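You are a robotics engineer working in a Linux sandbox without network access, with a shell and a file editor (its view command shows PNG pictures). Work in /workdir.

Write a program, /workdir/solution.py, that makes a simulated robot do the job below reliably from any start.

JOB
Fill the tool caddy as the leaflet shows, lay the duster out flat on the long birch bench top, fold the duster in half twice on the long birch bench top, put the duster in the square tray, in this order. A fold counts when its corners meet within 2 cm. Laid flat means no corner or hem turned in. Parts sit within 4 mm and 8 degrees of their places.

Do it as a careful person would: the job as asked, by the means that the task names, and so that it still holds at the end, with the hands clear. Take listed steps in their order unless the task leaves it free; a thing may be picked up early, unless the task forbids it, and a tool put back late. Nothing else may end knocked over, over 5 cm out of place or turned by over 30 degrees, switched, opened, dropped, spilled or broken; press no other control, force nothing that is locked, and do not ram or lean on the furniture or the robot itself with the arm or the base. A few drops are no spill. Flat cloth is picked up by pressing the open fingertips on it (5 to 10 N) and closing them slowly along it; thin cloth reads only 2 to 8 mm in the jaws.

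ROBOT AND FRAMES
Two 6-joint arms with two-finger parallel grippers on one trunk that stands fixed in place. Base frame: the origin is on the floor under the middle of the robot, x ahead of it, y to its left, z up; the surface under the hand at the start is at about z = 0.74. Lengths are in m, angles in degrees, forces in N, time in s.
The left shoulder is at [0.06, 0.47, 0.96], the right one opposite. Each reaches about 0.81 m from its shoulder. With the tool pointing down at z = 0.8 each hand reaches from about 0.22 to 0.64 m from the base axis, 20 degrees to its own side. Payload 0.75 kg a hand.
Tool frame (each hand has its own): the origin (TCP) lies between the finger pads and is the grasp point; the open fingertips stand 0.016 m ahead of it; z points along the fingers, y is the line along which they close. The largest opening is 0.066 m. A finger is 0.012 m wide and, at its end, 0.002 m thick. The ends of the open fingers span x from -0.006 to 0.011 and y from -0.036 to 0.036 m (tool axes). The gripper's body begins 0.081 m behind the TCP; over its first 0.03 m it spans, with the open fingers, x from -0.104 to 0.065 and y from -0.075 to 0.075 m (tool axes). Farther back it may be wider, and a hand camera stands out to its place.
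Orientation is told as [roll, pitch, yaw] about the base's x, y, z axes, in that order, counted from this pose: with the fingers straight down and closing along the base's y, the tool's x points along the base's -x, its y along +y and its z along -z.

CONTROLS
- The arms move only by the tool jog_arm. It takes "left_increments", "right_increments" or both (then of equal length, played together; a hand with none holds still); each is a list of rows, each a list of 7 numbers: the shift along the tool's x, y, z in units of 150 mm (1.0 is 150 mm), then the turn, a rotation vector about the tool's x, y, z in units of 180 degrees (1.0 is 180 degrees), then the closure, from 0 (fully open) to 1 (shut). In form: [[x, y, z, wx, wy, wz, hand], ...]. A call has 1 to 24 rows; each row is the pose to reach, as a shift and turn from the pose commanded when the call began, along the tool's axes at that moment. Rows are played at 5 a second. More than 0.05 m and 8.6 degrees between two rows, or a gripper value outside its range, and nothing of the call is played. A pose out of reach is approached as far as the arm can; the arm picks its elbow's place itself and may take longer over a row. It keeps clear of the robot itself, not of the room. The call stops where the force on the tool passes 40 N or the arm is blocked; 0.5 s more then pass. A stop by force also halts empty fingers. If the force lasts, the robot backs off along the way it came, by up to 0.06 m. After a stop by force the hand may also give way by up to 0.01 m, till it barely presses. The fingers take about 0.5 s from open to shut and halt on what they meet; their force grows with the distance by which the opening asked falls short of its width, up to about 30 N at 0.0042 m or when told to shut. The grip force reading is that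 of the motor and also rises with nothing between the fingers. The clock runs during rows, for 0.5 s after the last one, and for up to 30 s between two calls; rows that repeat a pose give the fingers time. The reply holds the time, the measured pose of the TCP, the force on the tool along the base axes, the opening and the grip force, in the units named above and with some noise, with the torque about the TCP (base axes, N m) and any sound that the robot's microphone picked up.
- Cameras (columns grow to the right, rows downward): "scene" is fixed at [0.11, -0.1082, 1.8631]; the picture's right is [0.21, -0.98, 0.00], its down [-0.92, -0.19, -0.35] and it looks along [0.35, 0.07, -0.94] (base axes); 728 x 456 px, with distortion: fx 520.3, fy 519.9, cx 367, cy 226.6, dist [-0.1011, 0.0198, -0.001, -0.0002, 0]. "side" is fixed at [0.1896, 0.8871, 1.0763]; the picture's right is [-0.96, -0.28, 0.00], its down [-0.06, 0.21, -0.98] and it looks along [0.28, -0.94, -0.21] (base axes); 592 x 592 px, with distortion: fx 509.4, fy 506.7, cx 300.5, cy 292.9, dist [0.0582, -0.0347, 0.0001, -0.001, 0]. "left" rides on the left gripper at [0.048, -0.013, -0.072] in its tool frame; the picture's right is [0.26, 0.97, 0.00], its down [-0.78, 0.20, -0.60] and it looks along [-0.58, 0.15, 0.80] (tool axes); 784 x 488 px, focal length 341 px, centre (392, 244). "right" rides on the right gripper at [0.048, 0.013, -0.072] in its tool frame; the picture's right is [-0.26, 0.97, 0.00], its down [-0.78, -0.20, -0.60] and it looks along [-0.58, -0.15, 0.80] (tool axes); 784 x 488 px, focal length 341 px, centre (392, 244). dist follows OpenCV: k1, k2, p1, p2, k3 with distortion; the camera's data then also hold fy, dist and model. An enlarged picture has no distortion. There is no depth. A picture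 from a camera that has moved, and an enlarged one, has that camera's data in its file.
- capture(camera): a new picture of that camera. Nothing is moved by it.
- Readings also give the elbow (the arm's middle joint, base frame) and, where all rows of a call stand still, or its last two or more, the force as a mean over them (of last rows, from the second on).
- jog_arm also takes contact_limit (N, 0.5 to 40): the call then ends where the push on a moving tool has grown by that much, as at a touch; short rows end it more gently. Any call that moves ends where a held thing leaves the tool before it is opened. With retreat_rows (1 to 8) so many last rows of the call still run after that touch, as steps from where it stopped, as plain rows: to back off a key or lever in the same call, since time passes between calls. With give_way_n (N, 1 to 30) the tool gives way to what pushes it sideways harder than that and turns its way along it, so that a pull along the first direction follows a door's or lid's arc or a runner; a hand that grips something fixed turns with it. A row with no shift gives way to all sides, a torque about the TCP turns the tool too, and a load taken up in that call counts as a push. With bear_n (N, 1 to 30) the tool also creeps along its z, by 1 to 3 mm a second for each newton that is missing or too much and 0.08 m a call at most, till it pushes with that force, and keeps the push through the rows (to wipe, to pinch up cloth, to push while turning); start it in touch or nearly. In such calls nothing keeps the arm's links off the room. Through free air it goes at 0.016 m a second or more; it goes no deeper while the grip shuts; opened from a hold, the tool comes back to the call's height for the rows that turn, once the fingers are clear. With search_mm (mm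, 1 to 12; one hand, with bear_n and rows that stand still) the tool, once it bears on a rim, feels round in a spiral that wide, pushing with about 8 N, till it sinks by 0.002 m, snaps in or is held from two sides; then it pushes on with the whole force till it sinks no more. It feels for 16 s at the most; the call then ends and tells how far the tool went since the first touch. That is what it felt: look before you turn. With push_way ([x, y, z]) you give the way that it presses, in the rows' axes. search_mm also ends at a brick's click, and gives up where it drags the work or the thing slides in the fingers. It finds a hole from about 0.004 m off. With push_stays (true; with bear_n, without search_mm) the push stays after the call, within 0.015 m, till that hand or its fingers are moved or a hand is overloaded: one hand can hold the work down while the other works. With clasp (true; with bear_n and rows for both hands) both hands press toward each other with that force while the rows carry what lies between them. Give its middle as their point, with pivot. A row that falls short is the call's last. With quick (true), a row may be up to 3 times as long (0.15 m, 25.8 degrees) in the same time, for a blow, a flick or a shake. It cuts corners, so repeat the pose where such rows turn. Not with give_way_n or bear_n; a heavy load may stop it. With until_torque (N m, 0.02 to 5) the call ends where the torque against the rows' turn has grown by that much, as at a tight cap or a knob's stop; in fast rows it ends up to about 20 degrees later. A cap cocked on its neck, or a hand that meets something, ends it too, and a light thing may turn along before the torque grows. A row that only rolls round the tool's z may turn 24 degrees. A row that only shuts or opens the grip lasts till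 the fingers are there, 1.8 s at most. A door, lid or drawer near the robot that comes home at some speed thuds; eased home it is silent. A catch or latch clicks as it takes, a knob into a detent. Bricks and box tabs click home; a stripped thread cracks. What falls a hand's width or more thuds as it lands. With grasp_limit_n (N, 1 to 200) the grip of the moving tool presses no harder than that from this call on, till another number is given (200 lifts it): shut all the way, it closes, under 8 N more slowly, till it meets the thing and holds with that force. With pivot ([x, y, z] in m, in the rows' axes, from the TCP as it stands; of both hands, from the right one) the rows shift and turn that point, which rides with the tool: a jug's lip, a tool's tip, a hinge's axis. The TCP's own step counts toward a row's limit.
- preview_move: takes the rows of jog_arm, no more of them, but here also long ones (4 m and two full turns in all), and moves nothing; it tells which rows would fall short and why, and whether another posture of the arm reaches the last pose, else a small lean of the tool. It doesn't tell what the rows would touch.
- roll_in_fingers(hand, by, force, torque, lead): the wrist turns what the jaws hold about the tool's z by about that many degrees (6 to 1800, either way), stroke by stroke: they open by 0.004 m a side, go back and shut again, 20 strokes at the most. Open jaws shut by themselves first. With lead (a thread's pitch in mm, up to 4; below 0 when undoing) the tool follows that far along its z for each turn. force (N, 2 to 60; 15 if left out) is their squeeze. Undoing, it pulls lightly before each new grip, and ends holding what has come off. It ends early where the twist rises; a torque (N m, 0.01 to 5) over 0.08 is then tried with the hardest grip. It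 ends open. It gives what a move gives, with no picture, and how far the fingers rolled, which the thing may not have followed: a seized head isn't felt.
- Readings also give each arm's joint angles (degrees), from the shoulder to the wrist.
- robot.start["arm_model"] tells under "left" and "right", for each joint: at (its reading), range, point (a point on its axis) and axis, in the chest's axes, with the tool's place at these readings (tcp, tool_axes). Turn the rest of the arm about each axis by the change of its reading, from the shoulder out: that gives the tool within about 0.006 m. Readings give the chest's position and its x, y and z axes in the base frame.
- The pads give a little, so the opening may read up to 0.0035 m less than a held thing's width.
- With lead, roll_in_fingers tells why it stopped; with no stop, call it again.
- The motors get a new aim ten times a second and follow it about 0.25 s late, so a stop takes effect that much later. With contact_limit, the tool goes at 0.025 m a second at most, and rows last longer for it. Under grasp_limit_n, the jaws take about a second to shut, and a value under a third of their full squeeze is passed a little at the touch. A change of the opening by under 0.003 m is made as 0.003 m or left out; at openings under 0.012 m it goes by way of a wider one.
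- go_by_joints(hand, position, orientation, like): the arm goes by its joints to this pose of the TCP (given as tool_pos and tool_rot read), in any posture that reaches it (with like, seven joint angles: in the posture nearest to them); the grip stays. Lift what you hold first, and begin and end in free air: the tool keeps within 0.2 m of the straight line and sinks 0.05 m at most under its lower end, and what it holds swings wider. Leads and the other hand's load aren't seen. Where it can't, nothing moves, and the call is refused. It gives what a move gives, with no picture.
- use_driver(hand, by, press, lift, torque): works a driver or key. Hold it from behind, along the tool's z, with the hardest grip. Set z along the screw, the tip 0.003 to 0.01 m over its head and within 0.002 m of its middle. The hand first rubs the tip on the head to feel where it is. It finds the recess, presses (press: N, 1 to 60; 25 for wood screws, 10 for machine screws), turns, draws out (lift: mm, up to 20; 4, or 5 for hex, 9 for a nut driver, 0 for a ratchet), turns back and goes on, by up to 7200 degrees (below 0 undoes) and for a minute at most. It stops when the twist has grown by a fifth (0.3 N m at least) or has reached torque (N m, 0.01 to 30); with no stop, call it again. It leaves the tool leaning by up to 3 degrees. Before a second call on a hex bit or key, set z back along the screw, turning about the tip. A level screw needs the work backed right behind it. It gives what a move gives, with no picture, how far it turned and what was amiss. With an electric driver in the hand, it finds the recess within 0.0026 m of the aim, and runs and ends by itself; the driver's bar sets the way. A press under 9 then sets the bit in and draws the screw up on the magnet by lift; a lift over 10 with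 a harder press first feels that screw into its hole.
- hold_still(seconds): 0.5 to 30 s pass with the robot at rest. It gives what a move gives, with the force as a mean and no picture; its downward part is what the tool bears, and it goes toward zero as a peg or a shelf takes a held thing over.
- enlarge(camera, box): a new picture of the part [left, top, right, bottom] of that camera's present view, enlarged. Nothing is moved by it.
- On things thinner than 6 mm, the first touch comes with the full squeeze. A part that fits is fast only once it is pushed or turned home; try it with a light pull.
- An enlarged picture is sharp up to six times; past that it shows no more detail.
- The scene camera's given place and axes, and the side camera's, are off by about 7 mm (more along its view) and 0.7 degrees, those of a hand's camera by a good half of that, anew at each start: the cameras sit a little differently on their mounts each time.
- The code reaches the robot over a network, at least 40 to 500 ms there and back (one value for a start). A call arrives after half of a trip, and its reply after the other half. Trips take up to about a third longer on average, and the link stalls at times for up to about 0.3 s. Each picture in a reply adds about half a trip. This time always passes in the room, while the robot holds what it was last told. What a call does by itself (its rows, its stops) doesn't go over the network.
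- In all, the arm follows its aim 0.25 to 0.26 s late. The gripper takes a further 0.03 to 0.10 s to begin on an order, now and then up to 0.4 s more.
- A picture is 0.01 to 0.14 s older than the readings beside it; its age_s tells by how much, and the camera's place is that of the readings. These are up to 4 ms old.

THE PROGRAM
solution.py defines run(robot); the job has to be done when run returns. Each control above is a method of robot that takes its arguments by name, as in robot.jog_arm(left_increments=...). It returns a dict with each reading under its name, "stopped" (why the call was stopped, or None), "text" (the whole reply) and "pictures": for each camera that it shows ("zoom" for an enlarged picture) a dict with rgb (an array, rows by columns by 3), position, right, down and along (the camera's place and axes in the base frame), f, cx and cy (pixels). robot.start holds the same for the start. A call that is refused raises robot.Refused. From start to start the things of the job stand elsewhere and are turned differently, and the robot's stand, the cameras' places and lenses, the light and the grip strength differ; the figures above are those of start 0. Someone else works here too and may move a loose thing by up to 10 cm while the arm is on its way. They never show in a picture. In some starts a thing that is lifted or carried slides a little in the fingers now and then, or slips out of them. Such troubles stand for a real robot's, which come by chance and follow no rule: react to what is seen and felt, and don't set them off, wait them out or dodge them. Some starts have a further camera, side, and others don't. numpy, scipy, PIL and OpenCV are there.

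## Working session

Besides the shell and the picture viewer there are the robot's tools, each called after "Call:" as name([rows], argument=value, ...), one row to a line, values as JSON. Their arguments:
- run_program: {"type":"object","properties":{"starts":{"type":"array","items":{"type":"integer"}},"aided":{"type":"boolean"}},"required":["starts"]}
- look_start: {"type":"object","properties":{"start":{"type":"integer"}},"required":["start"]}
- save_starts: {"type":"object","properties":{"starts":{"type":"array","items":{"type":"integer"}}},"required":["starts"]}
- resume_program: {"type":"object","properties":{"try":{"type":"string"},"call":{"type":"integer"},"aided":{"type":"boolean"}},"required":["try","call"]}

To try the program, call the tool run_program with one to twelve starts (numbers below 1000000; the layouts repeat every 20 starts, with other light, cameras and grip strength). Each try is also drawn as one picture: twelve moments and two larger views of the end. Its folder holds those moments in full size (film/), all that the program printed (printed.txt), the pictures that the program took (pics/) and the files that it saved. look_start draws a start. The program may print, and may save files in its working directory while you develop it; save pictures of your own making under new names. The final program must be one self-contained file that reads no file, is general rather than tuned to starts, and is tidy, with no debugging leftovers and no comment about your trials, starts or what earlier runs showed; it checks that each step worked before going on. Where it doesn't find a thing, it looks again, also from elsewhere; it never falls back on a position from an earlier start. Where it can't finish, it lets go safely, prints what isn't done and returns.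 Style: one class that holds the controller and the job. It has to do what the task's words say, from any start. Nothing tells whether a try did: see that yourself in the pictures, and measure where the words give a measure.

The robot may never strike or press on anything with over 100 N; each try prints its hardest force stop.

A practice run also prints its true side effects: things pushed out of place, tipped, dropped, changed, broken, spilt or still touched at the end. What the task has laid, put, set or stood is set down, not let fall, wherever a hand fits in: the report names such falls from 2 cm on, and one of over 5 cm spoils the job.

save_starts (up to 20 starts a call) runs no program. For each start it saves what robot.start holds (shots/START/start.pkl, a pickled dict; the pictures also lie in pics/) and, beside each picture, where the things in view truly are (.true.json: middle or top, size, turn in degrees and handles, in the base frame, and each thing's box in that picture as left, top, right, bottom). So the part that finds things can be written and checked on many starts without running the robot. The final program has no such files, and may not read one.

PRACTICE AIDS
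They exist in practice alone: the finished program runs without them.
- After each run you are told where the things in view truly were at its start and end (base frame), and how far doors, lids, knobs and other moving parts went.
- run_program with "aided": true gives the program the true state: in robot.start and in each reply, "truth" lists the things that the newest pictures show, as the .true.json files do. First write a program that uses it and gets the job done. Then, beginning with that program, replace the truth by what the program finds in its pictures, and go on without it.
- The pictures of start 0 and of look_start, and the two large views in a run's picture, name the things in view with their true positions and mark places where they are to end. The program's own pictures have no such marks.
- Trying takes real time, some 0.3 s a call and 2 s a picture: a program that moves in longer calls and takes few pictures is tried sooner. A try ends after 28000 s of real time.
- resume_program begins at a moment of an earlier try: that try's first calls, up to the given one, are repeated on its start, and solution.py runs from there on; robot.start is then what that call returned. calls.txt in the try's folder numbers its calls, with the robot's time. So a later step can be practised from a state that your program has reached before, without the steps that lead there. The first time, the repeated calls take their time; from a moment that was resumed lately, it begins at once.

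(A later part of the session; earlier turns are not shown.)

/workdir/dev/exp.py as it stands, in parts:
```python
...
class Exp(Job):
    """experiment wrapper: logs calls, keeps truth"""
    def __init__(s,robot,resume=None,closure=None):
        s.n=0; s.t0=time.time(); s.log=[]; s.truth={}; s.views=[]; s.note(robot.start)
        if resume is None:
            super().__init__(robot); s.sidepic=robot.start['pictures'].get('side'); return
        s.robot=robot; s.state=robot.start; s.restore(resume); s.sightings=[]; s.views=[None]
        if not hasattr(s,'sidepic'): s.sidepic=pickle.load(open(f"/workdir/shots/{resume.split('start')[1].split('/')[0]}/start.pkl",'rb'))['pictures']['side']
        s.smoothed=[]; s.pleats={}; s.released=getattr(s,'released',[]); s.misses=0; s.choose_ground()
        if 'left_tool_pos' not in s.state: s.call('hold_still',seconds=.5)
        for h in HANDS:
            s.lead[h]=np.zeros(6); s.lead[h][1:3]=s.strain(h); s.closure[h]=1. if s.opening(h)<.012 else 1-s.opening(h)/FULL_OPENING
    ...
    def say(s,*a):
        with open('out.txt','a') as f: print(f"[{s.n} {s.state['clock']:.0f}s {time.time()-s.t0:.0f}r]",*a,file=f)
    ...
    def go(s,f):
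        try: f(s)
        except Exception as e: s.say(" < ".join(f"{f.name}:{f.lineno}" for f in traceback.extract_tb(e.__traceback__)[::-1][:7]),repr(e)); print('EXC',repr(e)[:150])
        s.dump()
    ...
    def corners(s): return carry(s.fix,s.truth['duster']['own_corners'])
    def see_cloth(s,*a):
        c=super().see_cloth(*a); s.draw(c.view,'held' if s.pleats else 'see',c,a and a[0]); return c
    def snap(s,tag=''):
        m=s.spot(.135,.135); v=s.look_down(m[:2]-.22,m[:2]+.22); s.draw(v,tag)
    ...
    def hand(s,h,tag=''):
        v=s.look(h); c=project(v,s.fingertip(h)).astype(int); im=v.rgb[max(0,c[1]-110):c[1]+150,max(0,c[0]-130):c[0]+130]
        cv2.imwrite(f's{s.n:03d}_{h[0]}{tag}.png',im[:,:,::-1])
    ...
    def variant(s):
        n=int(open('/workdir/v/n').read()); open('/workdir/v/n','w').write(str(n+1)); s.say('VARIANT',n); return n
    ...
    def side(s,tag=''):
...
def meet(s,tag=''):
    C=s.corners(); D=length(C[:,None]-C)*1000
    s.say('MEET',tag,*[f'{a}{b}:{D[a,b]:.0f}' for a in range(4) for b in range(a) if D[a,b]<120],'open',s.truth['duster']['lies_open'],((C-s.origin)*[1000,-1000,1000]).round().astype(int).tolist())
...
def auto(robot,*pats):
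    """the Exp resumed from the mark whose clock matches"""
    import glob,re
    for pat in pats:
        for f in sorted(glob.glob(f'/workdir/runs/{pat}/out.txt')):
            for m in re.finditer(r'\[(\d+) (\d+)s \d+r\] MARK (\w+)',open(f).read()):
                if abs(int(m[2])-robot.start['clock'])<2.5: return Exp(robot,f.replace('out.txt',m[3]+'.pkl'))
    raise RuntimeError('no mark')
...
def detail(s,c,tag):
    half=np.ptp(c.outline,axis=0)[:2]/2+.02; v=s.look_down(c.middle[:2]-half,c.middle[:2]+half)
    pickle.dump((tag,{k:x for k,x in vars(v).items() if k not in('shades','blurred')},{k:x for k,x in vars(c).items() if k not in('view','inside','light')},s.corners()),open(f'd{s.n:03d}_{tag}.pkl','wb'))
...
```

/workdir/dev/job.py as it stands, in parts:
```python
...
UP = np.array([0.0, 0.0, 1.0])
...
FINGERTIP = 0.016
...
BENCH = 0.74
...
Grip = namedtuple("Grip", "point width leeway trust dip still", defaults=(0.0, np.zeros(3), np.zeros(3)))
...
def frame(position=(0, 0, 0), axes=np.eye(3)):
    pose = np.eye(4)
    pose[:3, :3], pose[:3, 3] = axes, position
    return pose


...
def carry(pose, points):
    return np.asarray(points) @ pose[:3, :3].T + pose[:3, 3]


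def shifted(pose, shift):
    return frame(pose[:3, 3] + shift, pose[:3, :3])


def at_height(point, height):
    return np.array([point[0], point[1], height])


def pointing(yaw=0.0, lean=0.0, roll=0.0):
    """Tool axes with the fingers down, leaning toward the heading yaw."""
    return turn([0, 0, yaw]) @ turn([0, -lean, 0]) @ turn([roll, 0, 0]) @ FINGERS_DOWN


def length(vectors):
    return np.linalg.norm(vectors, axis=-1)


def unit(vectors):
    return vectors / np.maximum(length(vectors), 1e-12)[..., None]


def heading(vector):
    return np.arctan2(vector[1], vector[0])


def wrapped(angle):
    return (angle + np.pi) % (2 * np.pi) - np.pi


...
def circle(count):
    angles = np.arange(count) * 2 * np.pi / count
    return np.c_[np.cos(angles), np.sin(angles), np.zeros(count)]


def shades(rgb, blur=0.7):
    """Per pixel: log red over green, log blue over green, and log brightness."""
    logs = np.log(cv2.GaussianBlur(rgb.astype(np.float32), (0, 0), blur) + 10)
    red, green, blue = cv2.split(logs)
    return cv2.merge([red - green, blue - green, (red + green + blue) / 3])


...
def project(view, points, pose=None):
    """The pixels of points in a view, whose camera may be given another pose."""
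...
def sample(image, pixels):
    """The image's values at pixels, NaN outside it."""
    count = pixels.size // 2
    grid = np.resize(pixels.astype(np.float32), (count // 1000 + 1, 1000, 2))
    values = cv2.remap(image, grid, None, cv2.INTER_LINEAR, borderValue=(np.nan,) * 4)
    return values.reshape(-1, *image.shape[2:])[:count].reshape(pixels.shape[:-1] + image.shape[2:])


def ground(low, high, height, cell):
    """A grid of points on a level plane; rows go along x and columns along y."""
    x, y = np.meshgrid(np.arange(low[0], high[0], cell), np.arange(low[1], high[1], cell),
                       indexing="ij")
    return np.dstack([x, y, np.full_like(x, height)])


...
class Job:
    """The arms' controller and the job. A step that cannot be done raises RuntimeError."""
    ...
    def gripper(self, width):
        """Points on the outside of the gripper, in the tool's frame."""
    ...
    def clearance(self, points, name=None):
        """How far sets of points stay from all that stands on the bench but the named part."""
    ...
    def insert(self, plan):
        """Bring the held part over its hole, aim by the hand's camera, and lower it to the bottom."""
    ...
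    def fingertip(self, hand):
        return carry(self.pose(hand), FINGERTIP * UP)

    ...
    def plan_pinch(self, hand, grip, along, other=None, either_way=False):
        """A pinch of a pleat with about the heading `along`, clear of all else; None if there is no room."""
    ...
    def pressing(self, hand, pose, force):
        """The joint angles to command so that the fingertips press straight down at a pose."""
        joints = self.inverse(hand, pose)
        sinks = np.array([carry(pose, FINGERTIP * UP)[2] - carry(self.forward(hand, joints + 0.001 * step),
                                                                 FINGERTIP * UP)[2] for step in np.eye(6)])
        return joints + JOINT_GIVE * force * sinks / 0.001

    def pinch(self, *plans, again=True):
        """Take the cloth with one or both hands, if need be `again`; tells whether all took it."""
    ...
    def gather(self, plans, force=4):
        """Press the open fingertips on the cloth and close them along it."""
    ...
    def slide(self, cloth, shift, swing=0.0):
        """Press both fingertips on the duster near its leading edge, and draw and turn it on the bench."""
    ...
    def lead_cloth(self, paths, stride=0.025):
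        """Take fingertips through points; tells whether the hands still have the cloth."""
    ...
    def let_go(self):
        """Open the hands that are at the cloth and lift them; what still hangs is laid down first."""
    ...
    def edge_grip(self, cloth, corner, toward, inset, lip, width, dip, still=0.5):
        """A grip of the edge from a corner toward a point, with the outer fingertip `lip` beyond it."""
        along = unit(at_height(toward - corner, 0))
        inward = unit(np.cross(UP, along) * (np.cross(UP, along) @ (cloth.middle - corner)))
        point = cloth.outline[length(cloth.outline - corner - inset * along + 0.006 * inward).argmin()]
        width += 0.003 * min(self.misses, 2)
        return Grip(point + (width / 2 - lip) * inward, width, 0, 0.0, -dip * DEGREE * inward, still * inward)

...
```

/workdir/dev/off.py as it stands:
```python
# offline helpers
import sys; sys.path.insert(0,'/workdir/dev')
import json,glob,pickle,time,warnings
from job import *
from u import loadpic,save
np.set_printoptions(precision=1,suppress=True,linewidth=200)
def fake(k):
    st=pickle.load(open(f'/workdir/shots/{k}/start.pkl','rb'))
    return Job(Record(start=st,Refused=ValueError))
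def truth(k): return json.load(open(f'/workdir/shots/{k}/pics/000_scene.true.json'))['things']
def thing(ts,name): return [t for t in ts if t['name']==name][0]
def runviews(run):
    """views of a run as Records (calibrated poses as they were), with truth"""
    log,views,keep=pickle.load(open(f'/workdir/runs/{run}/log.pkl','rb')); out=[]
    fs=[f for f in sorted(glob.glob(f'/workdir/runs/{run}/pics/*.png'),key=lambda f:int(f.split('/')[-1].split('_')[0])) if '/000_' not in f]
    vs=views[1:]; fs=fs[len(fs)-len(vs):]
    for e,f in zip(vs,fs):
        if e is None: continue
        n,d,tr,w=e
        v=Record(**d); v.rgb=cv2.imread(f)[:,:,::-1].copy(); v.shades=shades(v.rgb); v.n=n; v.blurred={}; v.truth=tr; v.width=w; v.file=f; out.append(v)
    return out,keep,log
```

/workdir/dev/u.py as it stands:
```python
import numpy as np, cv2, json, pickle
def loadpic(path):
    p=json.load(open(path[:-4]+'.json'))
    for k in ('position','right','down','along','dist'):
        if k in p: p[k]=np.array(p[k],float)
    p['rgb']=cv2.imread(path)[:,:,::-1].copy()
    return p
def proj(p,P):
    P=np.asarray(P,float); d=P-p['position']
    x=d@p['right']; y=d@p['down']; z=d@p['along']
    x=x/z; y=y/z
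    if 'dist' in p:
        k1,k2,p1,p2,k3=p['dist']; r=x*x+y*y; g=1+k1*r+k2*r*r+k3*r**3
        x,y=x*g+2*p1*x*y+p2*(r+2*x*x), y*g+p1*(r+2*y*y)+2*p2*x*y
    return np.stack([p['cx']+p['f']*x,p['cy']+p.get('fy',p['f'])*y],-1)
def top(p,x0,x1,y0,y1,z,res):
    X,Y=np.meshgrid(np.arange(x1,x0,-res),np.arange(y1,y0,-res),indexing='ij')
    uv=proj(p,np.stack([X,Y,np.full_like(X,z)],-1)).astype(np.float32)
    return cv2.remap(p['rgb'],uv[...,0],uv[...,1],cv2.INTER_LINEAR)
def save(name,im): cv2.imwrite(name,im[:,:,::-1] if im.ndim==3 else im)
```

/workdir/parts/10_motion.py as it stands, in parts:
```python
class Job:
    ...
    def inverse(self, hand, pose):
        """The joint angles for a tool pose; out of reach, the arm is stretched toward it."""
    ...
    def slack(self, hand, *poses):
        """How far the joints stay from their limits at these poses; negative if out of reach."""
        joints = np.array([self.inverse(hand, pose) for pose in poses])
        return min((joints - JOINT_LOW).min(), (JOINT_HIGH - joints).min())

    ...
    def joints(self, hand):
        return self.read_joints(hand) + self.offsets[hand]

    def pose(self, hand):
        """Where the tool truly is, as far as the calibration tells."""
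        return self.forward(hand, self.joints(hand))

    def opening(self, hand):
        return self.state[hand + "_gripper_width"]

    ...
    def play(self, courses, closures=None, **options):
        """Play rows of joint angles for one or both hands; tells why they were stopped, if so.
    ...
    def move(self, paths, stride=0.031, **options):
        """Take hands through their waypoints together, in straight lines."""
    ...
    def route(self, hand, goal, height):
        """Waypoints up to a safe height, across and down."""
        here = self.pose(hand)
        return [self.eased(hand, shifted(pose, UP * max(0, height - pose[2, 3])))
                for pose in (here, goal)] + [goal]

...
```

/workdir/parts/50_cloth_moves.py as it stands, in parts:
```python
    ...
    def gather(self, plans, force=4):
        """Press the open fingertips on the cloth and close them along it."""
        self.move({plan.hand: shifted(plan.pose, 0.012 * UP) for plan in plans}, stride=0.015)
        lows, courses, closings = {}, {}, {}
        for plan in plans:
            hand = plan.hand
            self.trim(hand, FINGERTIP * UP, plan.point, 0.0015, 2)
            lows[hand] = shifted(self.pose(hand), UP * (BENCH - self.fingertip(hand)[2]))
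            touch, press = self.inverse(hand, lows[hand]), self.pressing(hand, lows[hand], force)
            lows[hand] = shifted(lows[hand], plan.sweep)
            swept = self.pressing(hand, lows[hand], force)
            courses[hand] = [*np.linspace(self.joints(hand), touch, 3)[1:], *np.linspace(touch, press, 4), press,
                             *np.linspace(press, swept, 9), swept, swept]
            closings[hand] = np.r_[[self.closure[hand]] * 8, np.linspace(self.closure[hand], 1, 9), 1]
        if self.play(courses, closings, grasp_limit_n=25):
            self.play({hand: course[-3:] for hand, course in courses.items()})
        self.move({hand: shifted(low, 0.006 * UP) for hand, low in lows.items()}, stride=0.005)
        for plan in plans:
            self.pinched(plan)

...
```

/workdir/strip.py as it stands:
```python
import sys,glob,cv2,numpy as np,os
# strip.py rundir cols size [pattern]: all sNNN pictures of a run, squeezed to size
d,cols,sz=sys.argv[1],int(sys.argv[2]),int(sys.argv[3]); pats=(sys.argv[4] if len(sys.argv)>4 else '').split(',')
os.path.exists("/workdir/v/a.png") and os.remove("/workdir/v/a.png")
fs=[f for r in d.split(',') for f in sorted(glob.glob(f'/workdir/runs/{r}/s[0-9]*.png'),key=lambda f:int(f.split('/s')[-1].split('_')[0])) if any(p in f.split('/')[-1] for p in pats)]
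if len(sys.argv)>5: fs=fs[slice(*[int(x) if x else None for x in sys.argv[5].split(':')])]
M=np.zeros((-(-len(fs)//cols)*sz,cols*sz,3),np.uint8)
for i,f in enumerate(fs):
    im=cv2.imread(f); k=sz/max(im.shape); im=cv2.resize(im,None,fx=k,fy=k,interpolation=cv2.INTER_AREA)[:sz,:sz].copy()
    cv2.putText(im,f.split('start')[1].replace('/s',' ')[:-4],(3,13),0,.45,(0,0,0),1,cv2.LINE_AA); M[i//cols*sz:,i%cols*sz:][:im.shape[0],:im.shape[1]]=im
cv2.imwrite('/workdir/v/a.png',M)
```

View /workdir/v/a.png

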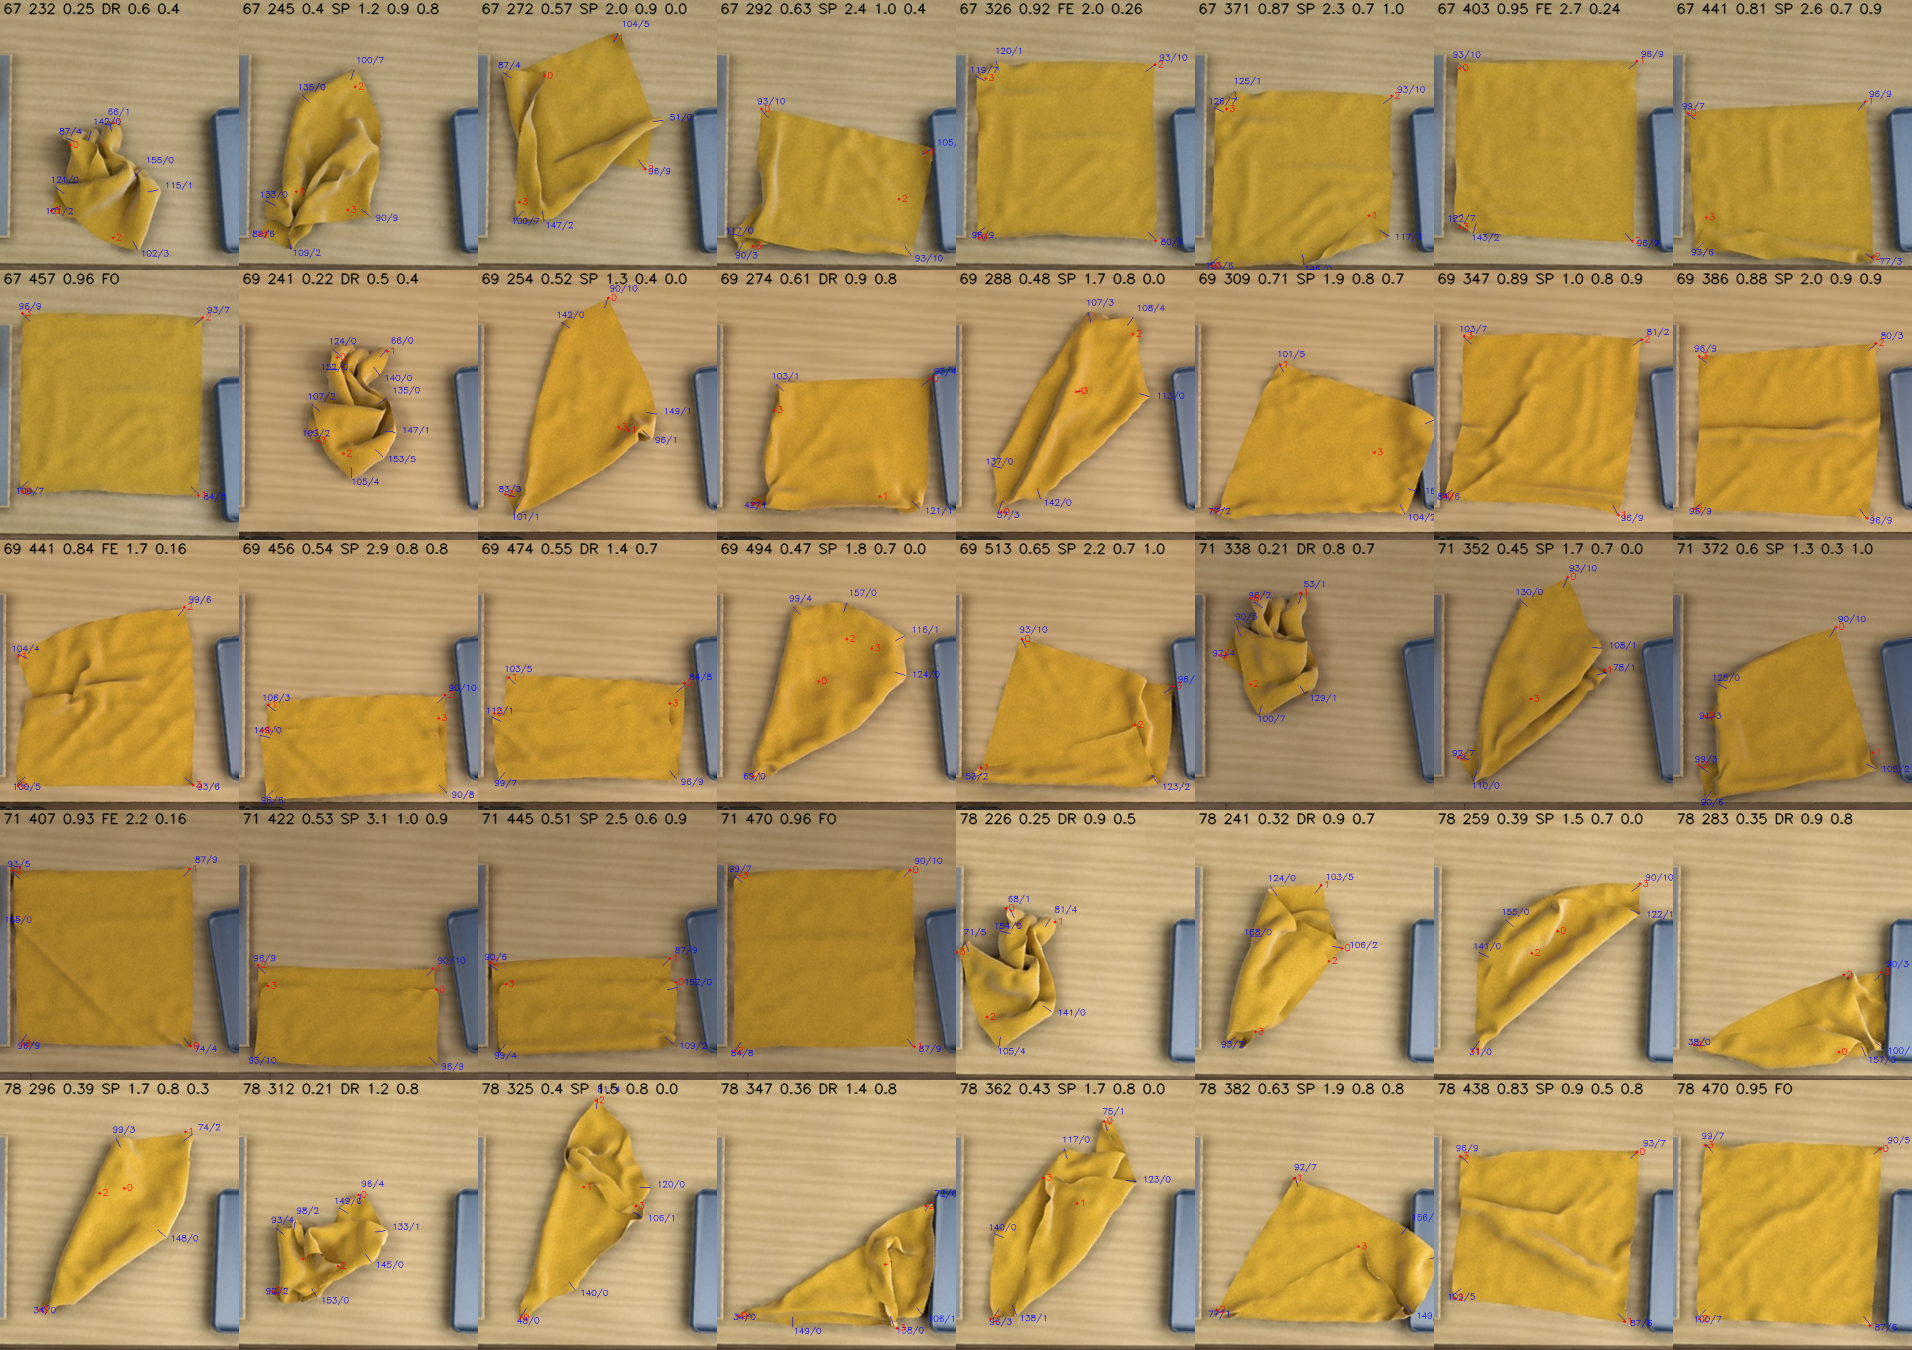

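```bash
cd /workdir && cat > det.py <<'E'
# det.py RUNPAT tags cols cell_mm: rectified closeups
import sys; sys.path.insert(0,'/workdir/dev')
from off import *
import os
def load(f):
    tag,v,c,C=pickle.load(open(f,'rb')); v=Record(**v); v.shades=shades(v.rgb); return tag,v,Record(**c),C
def files(pats,tags): return [f for p in pats.split(',') for f in sorted(glob.glob(f'/workdir/runs/{p}/d*.pkl')) if f.split('_')[-1][:-4] in tags.split(',')]
def rect(v,mid,half,cell,z=.745):
    g=ground(mid[:2]-half,mid[:2]+half,z,cell)[::-1,::-1]
    return g,np.ascontiguousarray(np.nan_to_num(sample(v.rgb.astype(np.float32),project(v,g))).astype(np.uint8))
def sheet(ims,cols):
    h=max(i.shape[0] for i in ims); w=max(i.shape[1] for i in ims); M=np.zeros((-(-len(ims)//cols)*h,cols*w,3),np.uint8)
    for i,im in enumerate(ims): M[i//cols*h:,i%cols*w:][:im.shape[0],:im.shape[1]]=im
    os.path.exists("/workdir/v/a.png") and os.remove("/workdir/v/a.png")
    cv2.imwrite('/workdir/v/a.png',M[:,:,::-1])
def pix(v,g,p):
    eye=v.pose[:3,3]; q=eye+(p-eye)*(g[0,0,2]-eye[2])/(p[2]-eye[2]); cell=g[0,0,0]-g[1,0,0]
    return (int((g[0,0,1]-q[1])/cell),int((g[0,0,0]-q[0])/cell))
if __name__=='__main__':
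    ims=[]; cell=float(sys.argv[4])/1000
    for f in files(sys.argv[1],sys.argv[2]):
        tag,v,c,C=load(f); g,t=rect(v,c.middle,np.array([.1,.175 if tag[-1]=='1' else .11]),cell)
        for i,p in enumerate(C): q=pix(v,g,p); cv2.circle(t,q,2,(255,0,0),-1); cv2.putText(t,str(i),(q[0]+4,q[1]+4),0,.45,(255,0,0),1)
        cv2.putText(t,f.split('start')[1].replace('/d',' ')[:-4]+f' {c.share:.2f} {(c.sides*1000).round().astype(int)}',(3,13),0,.45,(0,0,0),1,cv2.LINE_AA); ims.append(t)
    sheet(ims,int(sys.argv[3]))
E
python det.py "049*" f2,end 4 0.5
```

```text
(no output)
```

View /workdir/v/a.png

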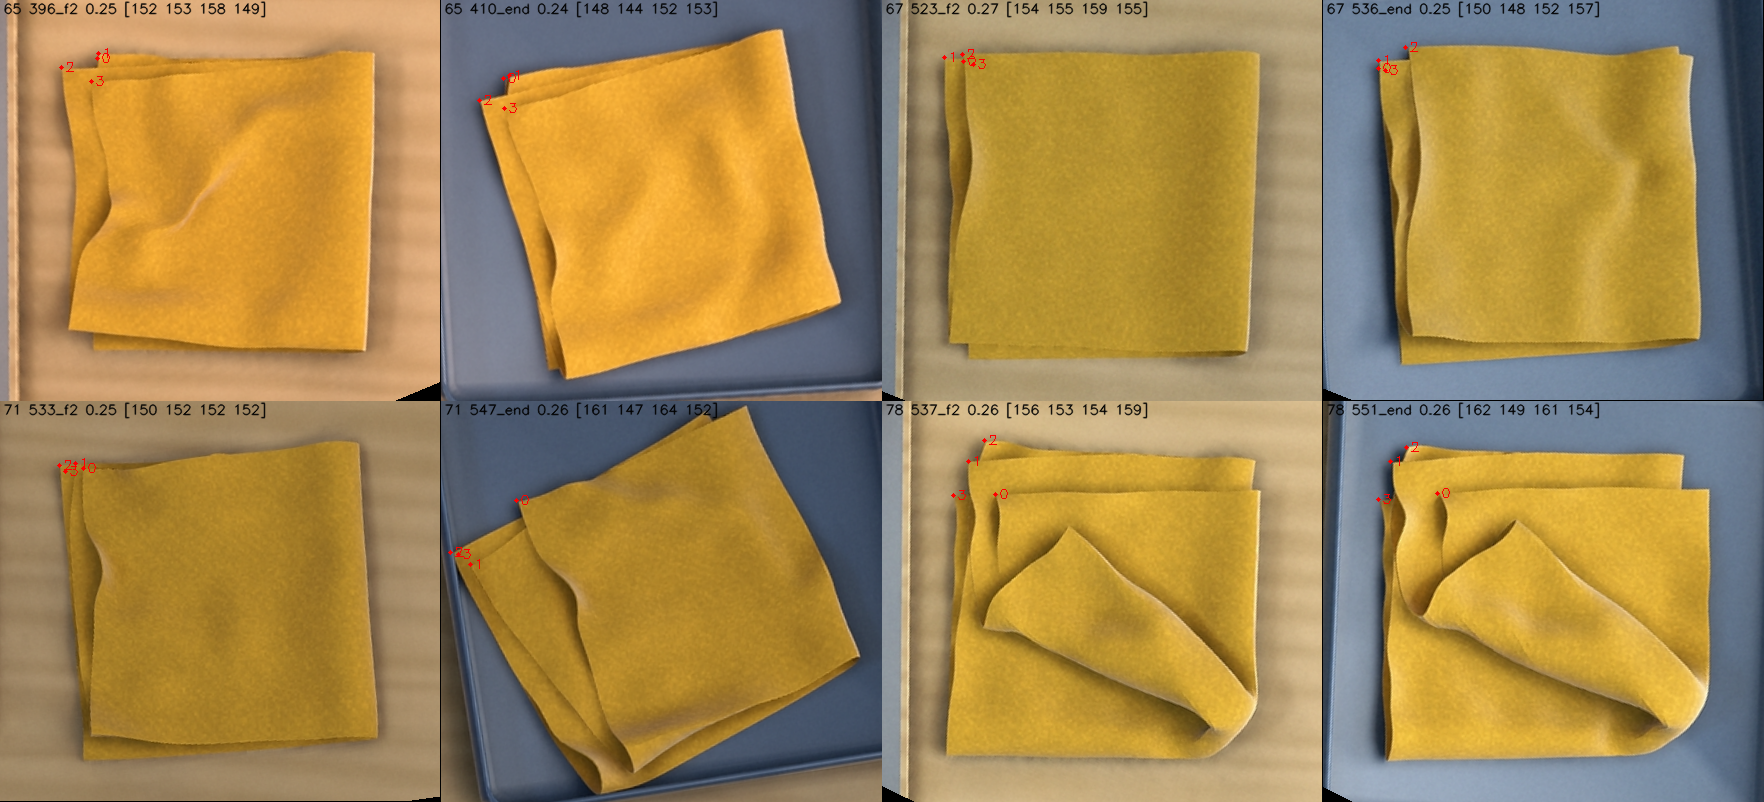

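```bash
cd /workdir && grep -A12 "def put_away" runs/041_start13/solution.py | head -5; grep -n "put_away\|trial\|Grip" runs/041_start13/solution.py | head; cat > solution.py <<'E'
import sys; sys.path.insert(0,'/workdir/dev')
from exp import *
def shifts(s,tag,C0,way):
    d=(s.corners()-C0)*1000; b=d[C0[:,2].argmin()]; o=np.argsort(C0[:,2]); s.say('SH',tag,b.round().astype(int),'rel on',((d-b)@way)[o].round().astype(int),'x',((d-b)@np.cross(UP,way))[o].round().astype(int),'w',round(s.opening('right')*1000,1))
def trial(s,inset,width,force):
    c=s.see_cloth()
    start,end=c.corners[[0,3]].mean(0),c.corners[1:3].mean(0); on=unit(end-start)
    end=c.outline[length(c.outline-end-.006*on).argmin()]
    plan=s.plan_pinch("right",Grip(end-inset*on,width,0),heading(on),either_way=True)
    s.say('SH trial',inset,width,force,(c.sides*1000).round(),'toolx.on',round(plan.pose[:3,0]@on,1)); s.meet('before')
    C0=s.corners(); s.gather=lambda plans: Job.gather(s,plans,force)
    if s.pinch(plan,again=False):
        shifts(s,'held',C0,on); s.hand('right','held')
        p=at_height(s.fingertip('right'),BENCH)
        s.lead_cloth({'right':[p+.01*on+.06*UP]},.02); shifts(s,'lift',C0,on); s.side('lift')
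        s.lead_cloth({'right':[p+.05*on+.07*UP,p+.09*on+.014*UP]},.02); shifts(s,'down',C0,on)
    s.let_go(); c2=s.see_cloth(); shifts(s,'free',C0,on); s.detail(c2,'t2'); s.say('SH yaw',np.degrees([c.yaw,c2.yaw]))
    s.slide(c2,at_height(c.middle-c2.middle,0),wrapped(c.yaw-c2.yaw)); del s.gather
def main(s):
    s.sides=True
    V=[(.004,.04,4),(.008,.05,4),(.003,.03,4)]
    k=s.variant()
    for v in V[k%3:]+V[:k%3]: trial(s,*v)
def run(robot): auto(robot,'045_*','046_*','037_*','036_*').go(main)
E
echo 0 > v/n
```

```text
7:    s.say('PUT'); s.put_away(c,**[dict(),dict(width=.056),dict(width=.056,still=.5,dip=5)][v]); c=s.see_cloth(s.tray[:3,3],.2); s.mark('end'); s.meet('end')
```

Call:
resume_program(try="runs/045_start0", call=240, aided=true)

```text
start 0: the program ran to its end; ended at 713 s after 55 calls; force stops 0; side effects: none; picture: runs/050_start0/film.png
truly, at the start (base frame, m): parts tube middle [0.394, 0.044, 0.783], turned 16.0 degrees; parts tube middle [0.456, 0.061, 0.783], turned 40.0 degrees; parts tube middle [0.456, 0.205, 0.783], turned 17.0 degrees; parts tube middle [0.387, 0.169, 0.783], turned -112.0 degrees; gear oil dropper middle [0.342, 0.16, 0.789], turned -168.0 degrees; round pin punch middle [0.43, 0.13, 0.791], turned -90.0 degrees; duster middle [0.494, -0.188, 0.756], its own corners [[0.578, -0.139, 0.741], [0.59, -0.223, 0.748], [0.405, -0.196, 0.741], [0.432, -0.128, 0.741]], 27% lying open; long birch bench top top [0.67, -0.16, 0.74], turned -90.0 degrees; square tray top [0.413, -0.469, 0.744], turned -93.0 degrees; tool caddy middle [0.535, 0.13, 0.766], turned -90.0 degrees; caddy board middle [0.45, 0.13, 0.744], turned -90.0 degrees
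truly, at the end (base frame, m): parts tube middle [0.393, 0.045, 0.783], turned 15.0 degrees; parts tube middle [0.456, 0.061, 0.783], turned 43.0 degrees; parts tube middle [0.456, 0.206, 0.783], turned 17.0 degrees; parts tube middle [0.387, 0.17, 0.783], turned -112.0 degrees; gear oil dropper middle [0.342, 0.161, 0.789], turned -168.0 degrees; round pin punch middle [0.43, 0.131, 0.791], turned -90.0 degrees; duster middle [0.448, -0.129, 0.746], its own corners [[0.514, -0.051, 0.748], [0.507, -0.083, 0.755], [0.511, -0.053, 0.741], [0.503, -0.048, 0.748]], 26% lying open; long birch bench top top [0.67, -0.16, 0.74], turned -90.0 degrees; square tray top [0.413, -0.469, 0.744], turned -93.0 degrees; caddy board middle [0.45, 0.131, 0.744], turned -90.0 degrees; tool caddy middle [0.535, 0.13, 0.766], turned -90.0 degrees; square tray middle [0.413, -0.469, 0.752], turned -93.0 degrees; caddy leaflet middle [0.856, -0.034, 0.873], turned -97.0 degrees
```

```bash
cd /workdir; d=$(ls -d runs/* | tail -1); echo $d; grep -E "SH|Error|STOP" $d/out.txt | cut -d']' -f2- | cut -c1-150; python strip.py $(basename $d) 6 280
```

```text
runs/050_start0
 SH trial 0.004 0.04 4 [150. 154. 150. 151.] toolx.on 1.0
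 SH held [ 14 -26   0] rel on [ 0 -4 -3  3] x [  0  -2   0 -10] w 1.6
 SH lift [ 11 -57   0] rel on [ 0 -4 -4 16] x [  0  -3  -1 -15] w 1.6
 SH down [   2 -102    0] rel on [ 0 -4 -2 23] x [  0  -1  -1 -12] w 1.6
 SH free [   2 -102    0] rel on [ 0 -5 -3 23] x [  0  -1  -1 -12] w 23.6
 SH yaw [ 0.  -2.1]
 SH trial 0.008 0.05 4 [149. 151. 150. 152.] toolx.on 1.0
 SH held [ 10 -23   0] rel on [  0  -2  -3 -10] x [ 0 -1  1  4] w 2.2
 SH lift [ 11 -55   0] rel on [  0  -5  -6 -18] x [0 0 3 7] w 2.2
 SH down [  11 -112    0] rel on [  0  -6  -6 -20] x [0 1 3 9] w 2.2
 SH free [  12 -110    0] rel on [  0  -7  -6 -21] x [0 0 1 7] w 24.2
 SH yaw [ 0.  -5.5]
 SH trial 0.003 0.03 4 [151. 142. 153. 152.] toolx.on 1.0
 SH held [ 3 -7  0] rel on [ 0 -1  0  6] x [0 0 1 0] w 1.6
 SH lift [ 11 -43   0] rel on [ 0 -2 -2 18] x [ 0  1  3 -1] w 1.6
 SH down [  19 -101    0] rel on [ 0 -2 -2 20] x [0 0 2 3] w 1.6
 SH free [  19 -100    0] rel on [ 0 -3 -2 20] x [0 0 1 3] w 23.6
 SH yaw [ 0.  -9.1]
```

View /workdir/v/a.png

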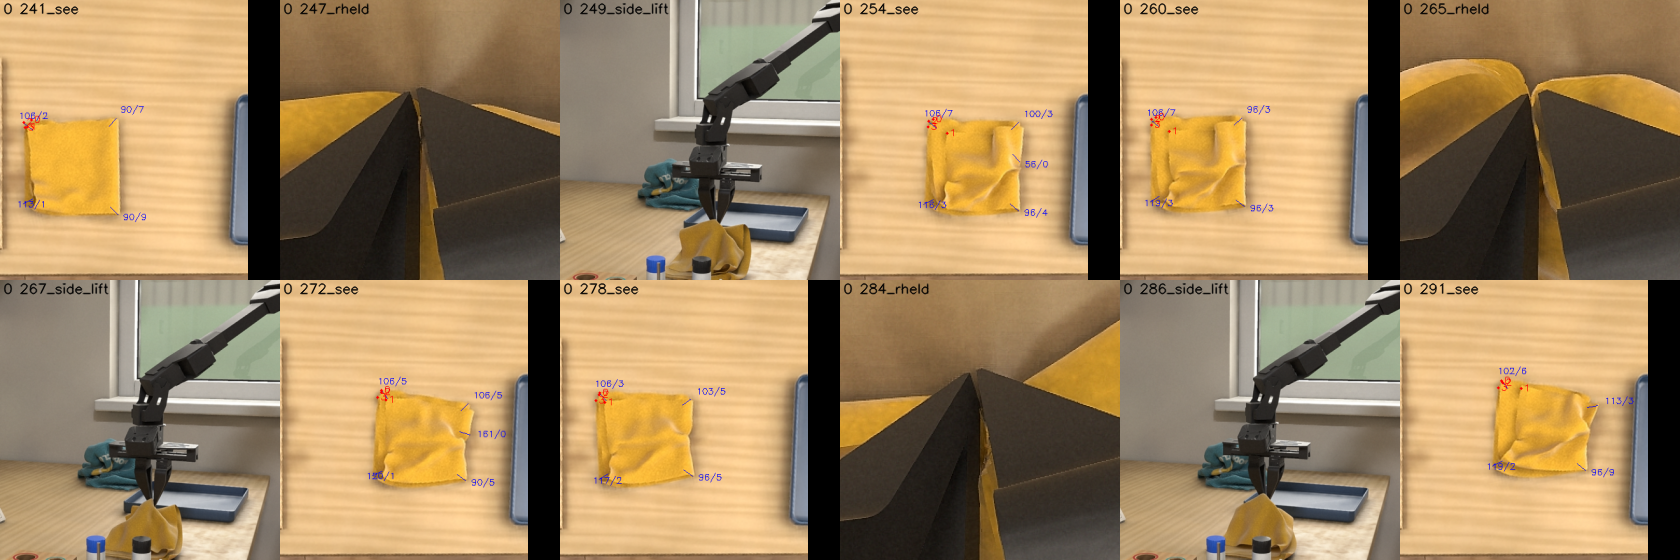

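```bash
cd /workdir && python - <<'E'
s=open('parts/50_cloth_moves.py').read()
s=s.replace("np.linspace(self.closure[hand], 1, 9), 1]","np.linspace(self.closure[hand], self.shut, 9), self.shut]").replace("grasp_limit_n=25","grasp_limit_n=self.squeeze")
open('parts/50_cloth_moves.py','w').write(s)
s=open('dev/exp.py').read()
s=s.replace('    """experiment wrapper: logs calls, keeps truth"""\n','    """experiment wrapper: logs calls, keeps truth"""\n    shut=1; squeeze=25\n')
s+='''
def shifts(s,tag,C0,way):
    d=(s.corners()-C0)*1000; b=d[C0[:,2].argmin()]; o=np.argsort(C0[:,2]); s.say('SH',tag,b.round().astype(int),'rel on',((d-b)@way)[o].round().astype(int),'x',((d-b)@np.cross(UP,way))[o].round().astype(int),'w',round(s.opening('right')*1000,1),s.state['right_finger_force'])
Exp.shifts=shifts
'''
open('dev/exp.py','w').write(s)
E
python build.py; cat > solution.py <<'E'
import sys; sys.path.insert(0,'/workdir/dev')
from exp import *
def trial(s,lip,width,dip,still,squeeze,gap):
    c=s.see_cloth(); s.squeeze=squeeze; s.shut=1-gap/.066
    on=unit(c.corners[1:3].mean(0)-c.corners[[0,3]].mean(0))
    plan=s.plan_pinch("right",s.edge_grip(c,*c.corners[1:3],c.sides[1]/2,lip,width,dip,still),heading(on)+np.pi/2,either_way=True)
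    s.say('SH trial',lip,width,dip,still,squeeze,gap,(c.sides*1000).round()); s.meet('before')
    C0=s.corners()
    if s.pinch(plan,again=False):
        s.shifts('held',C0,on); s.hand('right','held')
        p=at_height(s.fingertip('right'),BENCH)
        s.lead_cloth({'right':[p+.01*on+.06*UP]},.02); s.shifts('lift',C0,on); s.hand('right','lift')
        s.lead_cloth({'right':[p+.05*on+.07*UP,p+.09*on+.014*UP]},.02); s.shifts('down',C0,on)
    s.let_go(); c2=s.see_cloth(); s.shifts('free',C0,on); s.detail(c2,'t2'); s.say('SH yaw',np.degrees([c.yaw,c2.yaw]))
    s.slide(c2,at_height(c.middle-c2.middle,0),wrapped(c.yaw-c2.yaw))
def main(s):
    V=[(.006,.044,3,1,5,0),(.006,.044,3,1,200,.007),(.006,.044,3,1,200,0)]
    k=s.variant()
    for v in V[k%3:]+V[:k%3]: trial(s,*v)
def run(robot): auto(robot,'045_*','046_*','037_*','036_*').go(main)
E
echo 0 > v/n
```

```text
1670 lines
```

Call:
resume_program(try="runs/045_start0", call=240, aided=true)

```text
start 0: the program ran to its end; ended at 718 s after 55 calls; force stops 0; side effects: none; picture: runs/051_start0/film.png
truly, at the start (base frame, m): parts tube middle [0.394, 0.044, 0.783], turned 16.0 degrees; parts tube middle [0.456, 0.061, 0.783], turned 40.0 degrees; parts tube middle [0.456, 0.205, 0.783], turned 17.0 degrees; parts tube middle [0.387, 0.169, 0.783], turned -112.0 degrees; gear oil dropper middle [0.342, 0.16, 0.789], turned -168.0 degrees; round pin punch middle [0.43, 0.13, 0.791], turned -90.0 degrees; duster middle [0.494, -0.188, 0.756], its own corners [[0.578, -0.139, 0.741], [0.59, -0.223, 0.748], [0.405, -0.196, 0.741], [0.432, -0.128, 0.741]], 27% lying open; long birch bench top top [0.67, -0.16, 0.74], turned -90.0 degrees; square tray top [0.413, -0.469, 0.744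], turned -93.0 degrees; tool caddy middle [0.535, 0.13, 0.766], turned -90.0 degrees; caddy board middle [0.45, 0.13, 0.744], turned -90.0 degrees
truly, at the end (base frame, m): parts tube middle [0.393, 0.045, 0.783], turned 15.0 degrees; parts tube middle [0.456, 0.061, 0.783], turned 43.0 degrees; parts tube middle [0.456, 0.206, 0.783], turned 17.0 degrees; parts tube middle [0.387, 0.17, 0.783], turned -112.0 degrees; gear oil dropper middle [0.342, 0.161, 0.789], turned -168.0 degrees; round pin punch middle [0.43, 0.131, 0.791], turned -90.0 degrees; duster middle [0.443, -0.124, 0.744], its own corners [[0.514, -0.062, 0.743], [0.51, -0.072, 0.752], [0.511, -0.044, 0.741], [0.502, -0.045, 0.75]], 27% lying open; long birch bench top top [0.67, -0.16, 0.74], turned -90.0 degrees; square tray top [0.413, -0.469, 0.744], turned -93.0 degrees; caddy board middle [0.45, 0.131, 0.744], turned -90.0 degrees; tool caddy middle [0.535, 0.13, 0.766], turned -90.0 degrees; square tray middle [0.413, -0.469, 0.752], turned -93.0 degrees; caddy leaflet middle [0.856, -0.034, 0.873], turned -97.0 degrees
```

```bash
cd /workdir; d=$(ls -d runs/* | tail -1); echo $d; grep -E "SH|Error|STOP" $d/out.txt | cut -d']' -f2- | cut -c1-150; python strip.py $(basename $d) 6 280
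```

```text
runs/051_start0
 SH trial 0.006 0.044 3 1 5 0 [150. 154. 150. 151.]
 SH held [ 4 -2  0] rel on [ 0  0 -1 -2] x [ 0 -1 -1  0] w 9.2 12.8
 SH lift [  3 -15   0] rel on [ 0  4  0 15] x [ 0 -2 -1 -1] w 9.2 12.9
 SH down [  2 -58   0] rel on [ 0  9  0 24] x [ 0 -2 -1 -1] w 9.2 13.0
 SH free [  2 -58   0] rel on [ 0  8 -1 23] x [ 0 -1 -2  1] w 24.2 0.1
 SH yaw [ 0.  -1.1]
 SH trial 0.006 0.044 3 1 200 0.007 [156. 153. 161. 151.]
 STOP stopped in row 18 (right hand): the held thing left the tool; the commanded pose is now the measured one
 SH held [ 5 -1  0] rel on [ 0 -1 -1 -2] x [ 0 -2 -2 -1] w 6.0 0.0
 SH lift [ 5 -1  0] rel on [ 0 -1  2 -2] x [ 0 -2 -2 -1] w 6.0 0.0
 SH down [ 5 -1  0] rel on [ 0 -1  2 -2] x [ 0 -2 -2 -1] w 6.0 0.1
 SH free [ 5 -1  0] rel on [ 0 -1  2 -2] x [ 0 -2 -2 -1] w 24.0 0.0
 SH yaw [ 0.7 -3.4]
 SH trial 0.006 0.044 3 1 200 0 [153. 151. 161. 152.]
 SH held [5 0 0] rel on [ 0  0 -1 -2] x [ 0 -2 -1 -2] w 4.0 30.0
 SH lift [  6 -37   0] rel on [ 0  0 -2 -4] x [ 0 -3 -1 -6] w 4.0 29.9
 SH down [ 10 -87   0] rel on [ 0  1 -1  0] x [ 0 -2 -1 -5] w 4.0 30.1
 SH free [ 10 -87   0] rel on [ 0  1 -1 -1] x [ 0 -2 -1 -5] w 23.8 0.0
 SH yaw [ 1.8 -2.5]
```

View /workdir/v/a.png

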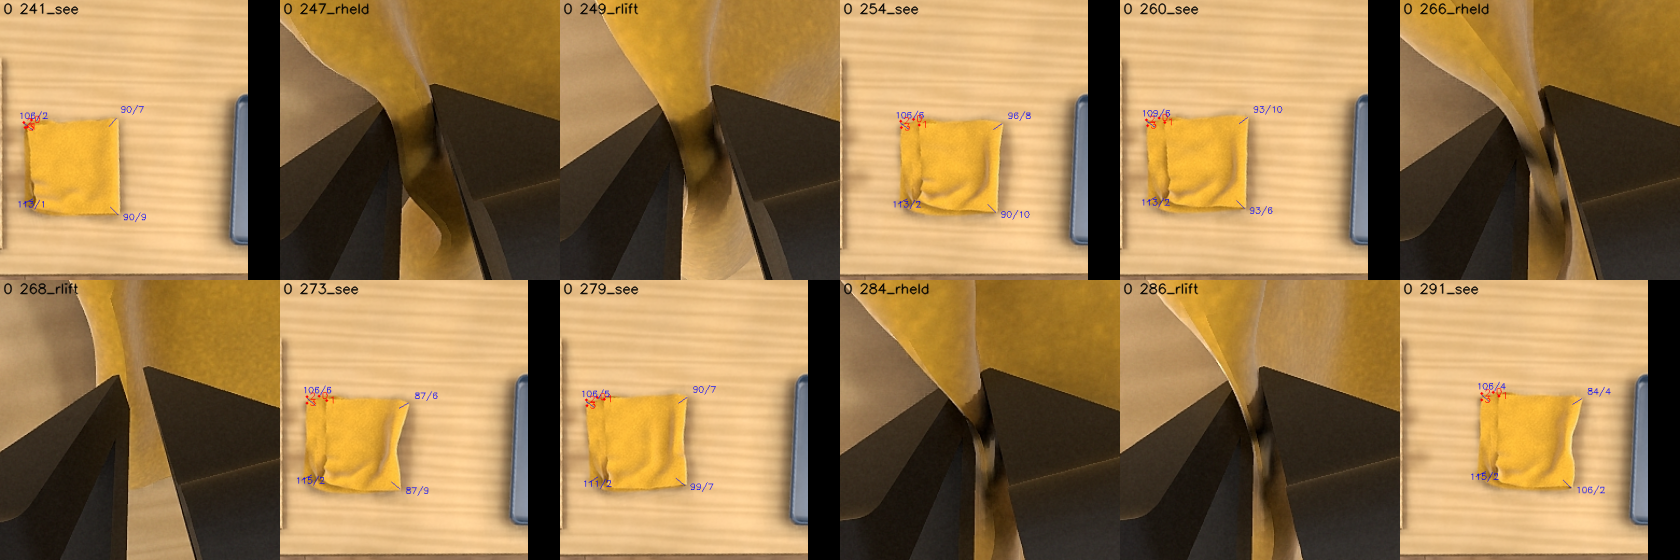

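```bash
cd /workdir && cat > /tmp/sc.py <<'E'
import sys; sys.path.insert(0,'/workdir/dev')
from off import *
s=fake(0); vars(s).update(pickle.load(open('runs/045_start0/f2.pkl','rb'))[1])
for roll in (45,50,55,60):
  for yaw,sg in ((0,1),(180,-1),(-20,1),(20,1)):
    A=pointing(np.radians(yaw),0,np.radians(roll*sg)); low=np.array([0,np.sign(-A[2,1])*.033,FINGERTIP]); P=frame(np.array([.42,-.2,BENCH+.001])-A@low,A)
    pts=carry(P,s.gripper(.066)); print(roll,yaw,np.degrees(s.inverse('right',P)).round(),round(s.slack('right',P),2),round((pts[:,2][pts[:,1]<-.23].min()-BENCH)*1000),round(s.clearance(pts)*1000))
E
python /tmp/sc.py; cat > solution.py <<'E'
import sys; sys.path.insert(0,'/workdir/dev')
from exp import *
def trial(s,lip,width,dip,still):
    c=s.see_cloth()
    on=unit(c.corners[1:3].mean(0)-c.corners[[0,3]].mean(0))
    plan=s.plan_pinch("right",s.edge_grip(c,*c.corners[1:3],c.sides[1]/2,lip,width,dip,still),heading(on)+np.pi/2,either_way=True)
    s.say('SH trial',lip,width,dip,still,(c.sides*1000).round()); s.meet('before')
    C0=s.corners()
    if s.pinch(plan,again=False):
        s.shifts('held',C0,on)
        p=at_height(s.fingertip('right'),BENCH)
        s.lead_cloth({'right':[p+.01*on+.06*UP]},.02); s.shifts('lift',C0,on)
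        s.lead_cloth({'right':[p+.05*on+.07*UP,p+.1*on+.008*UP]},.02); s.shifts('down',C0,on)
        for k in range(1,5):
            s.lead_cloth({'right':[p+(.1-.009*k)*on+.006*UP]},.01); s.shifts(f'back {((s.fingertip("right")-p)@on*1000):.0f}',C0,on)
    s.let_go(); c2=s.see_cloth(); s.shifts('free',C0,on); s.detail(c2,'t2'); s.say('SH yaw',np.degrees([c.yaw,c2.yaw]))
    s.slide(c2,at_height(c.middle-c2.middle,0),wrapped(c.yaw-c2.yaw))
def scoop(s,roll):
    c=s.see_cloth(); C0=s.corners()
    on=unit(c.corners[1:3].mean(0)-c.corners[[0,3]].mean(0)); end=c.corners[1:3].mean(0); end=at_height(c.outline[length(c.outline-end-.006*on).argmin()],BENCH)
    A=pointing(heading(on)+np.pi/2,0,np.radians(roll)); low=np.array([0,np.sign(-A[2,1])*.034,FINGERTIP]); P=frame(end+.015*on-A@low,A)
    s.say('SH scoop',roll); s.closure['right']=0.
    s.move({'right':s.route('right',shifted(P,.05*UP),.87)+[shifted(P,.012*UP)]})
    rows=[s.pressing('right',shifted(P,-d*on),1.5) for d in np.linspace(0,.05,12)]
    s.play({'right':[*np.linspace(s.joints('right'),rows[0],6)[1:],*rows,rows[-1]]})
    s.shifts(f'scooped {(carry(s.pose("right"),low)-end)*1000}',C0,on); s.hand('right','sc'); s.side('sc'); s.snap('sc')
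    s.move({'right':shifted(s.pose('right'),.03*on+.01*UP)}); s.move({'right':shifted(s.pose('right'),.08*UP)})
    c2=s.see_cloth(); s.shifts('free',C0,on)
    s.slide(c2,at_height(c.middle-c2.middle,0)+.001,wrapped(c.yaw-c2.yaw))
def main(s):
    s.sides=True
    k=s.variant()
    if k==0: trial(s,.006,.044,3,1); trial(s,.006,.044,3,1)
    else: scoop(s,56); scoop(s,50)
def run(robot): auto(robot,'045_*','046_*','037_*','036_*').go(main)
E
echo 0 > v/n
```

```text
45 0 [ 21.  36. 111.  76.  43. -42.] 0.4 16 12
45 180 [ 21.  36. 111.  76.  43. 138.] 0.4 16 12
45 -20 [ 25.  32. 120. 103.  31. -50.] -0.05 16 12
45 20 [ 20.  41. 100.  58.  57. -41.] 0.41 16 12
50 0 [ 19.  37. 112.  81.  47. -49.] 0.33 13 12
50 180 [ 19.  37. 112.  81.  47. 131.] 0.33 13 12
50 -20 [ 23.  33. 122. 111.  37. -60.] -0.19 13 12
50 20 [ 18.  42. 100.  62.  61. -45.] 0.38 10 12
55 0 [ 17.  39. 113.  86.  52. -55.] 0.25 10 12
55 180 [ 17.  39. 113.  86.  52. 125.] 0.25 10 12
55 -20 [ 22.  35. 124. 116.  43. -67.] -0.28 7 12
55 20 [ 16.  44.  99.  65.  65. -49.] 0.34 7 12
60 0 [ 15.  41. 113.  89.  57. -60.] 0.19 2 12
60 180 [ 15.  41. 113.  89.  57. 120.] 0.19 2 12
60 -20 [ 20.  37. 125. 120.  50. -72.] -0.34 2 12
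60 20 [ 15.  47.  98.  68.  69. -52.] 0.3 2 12
```

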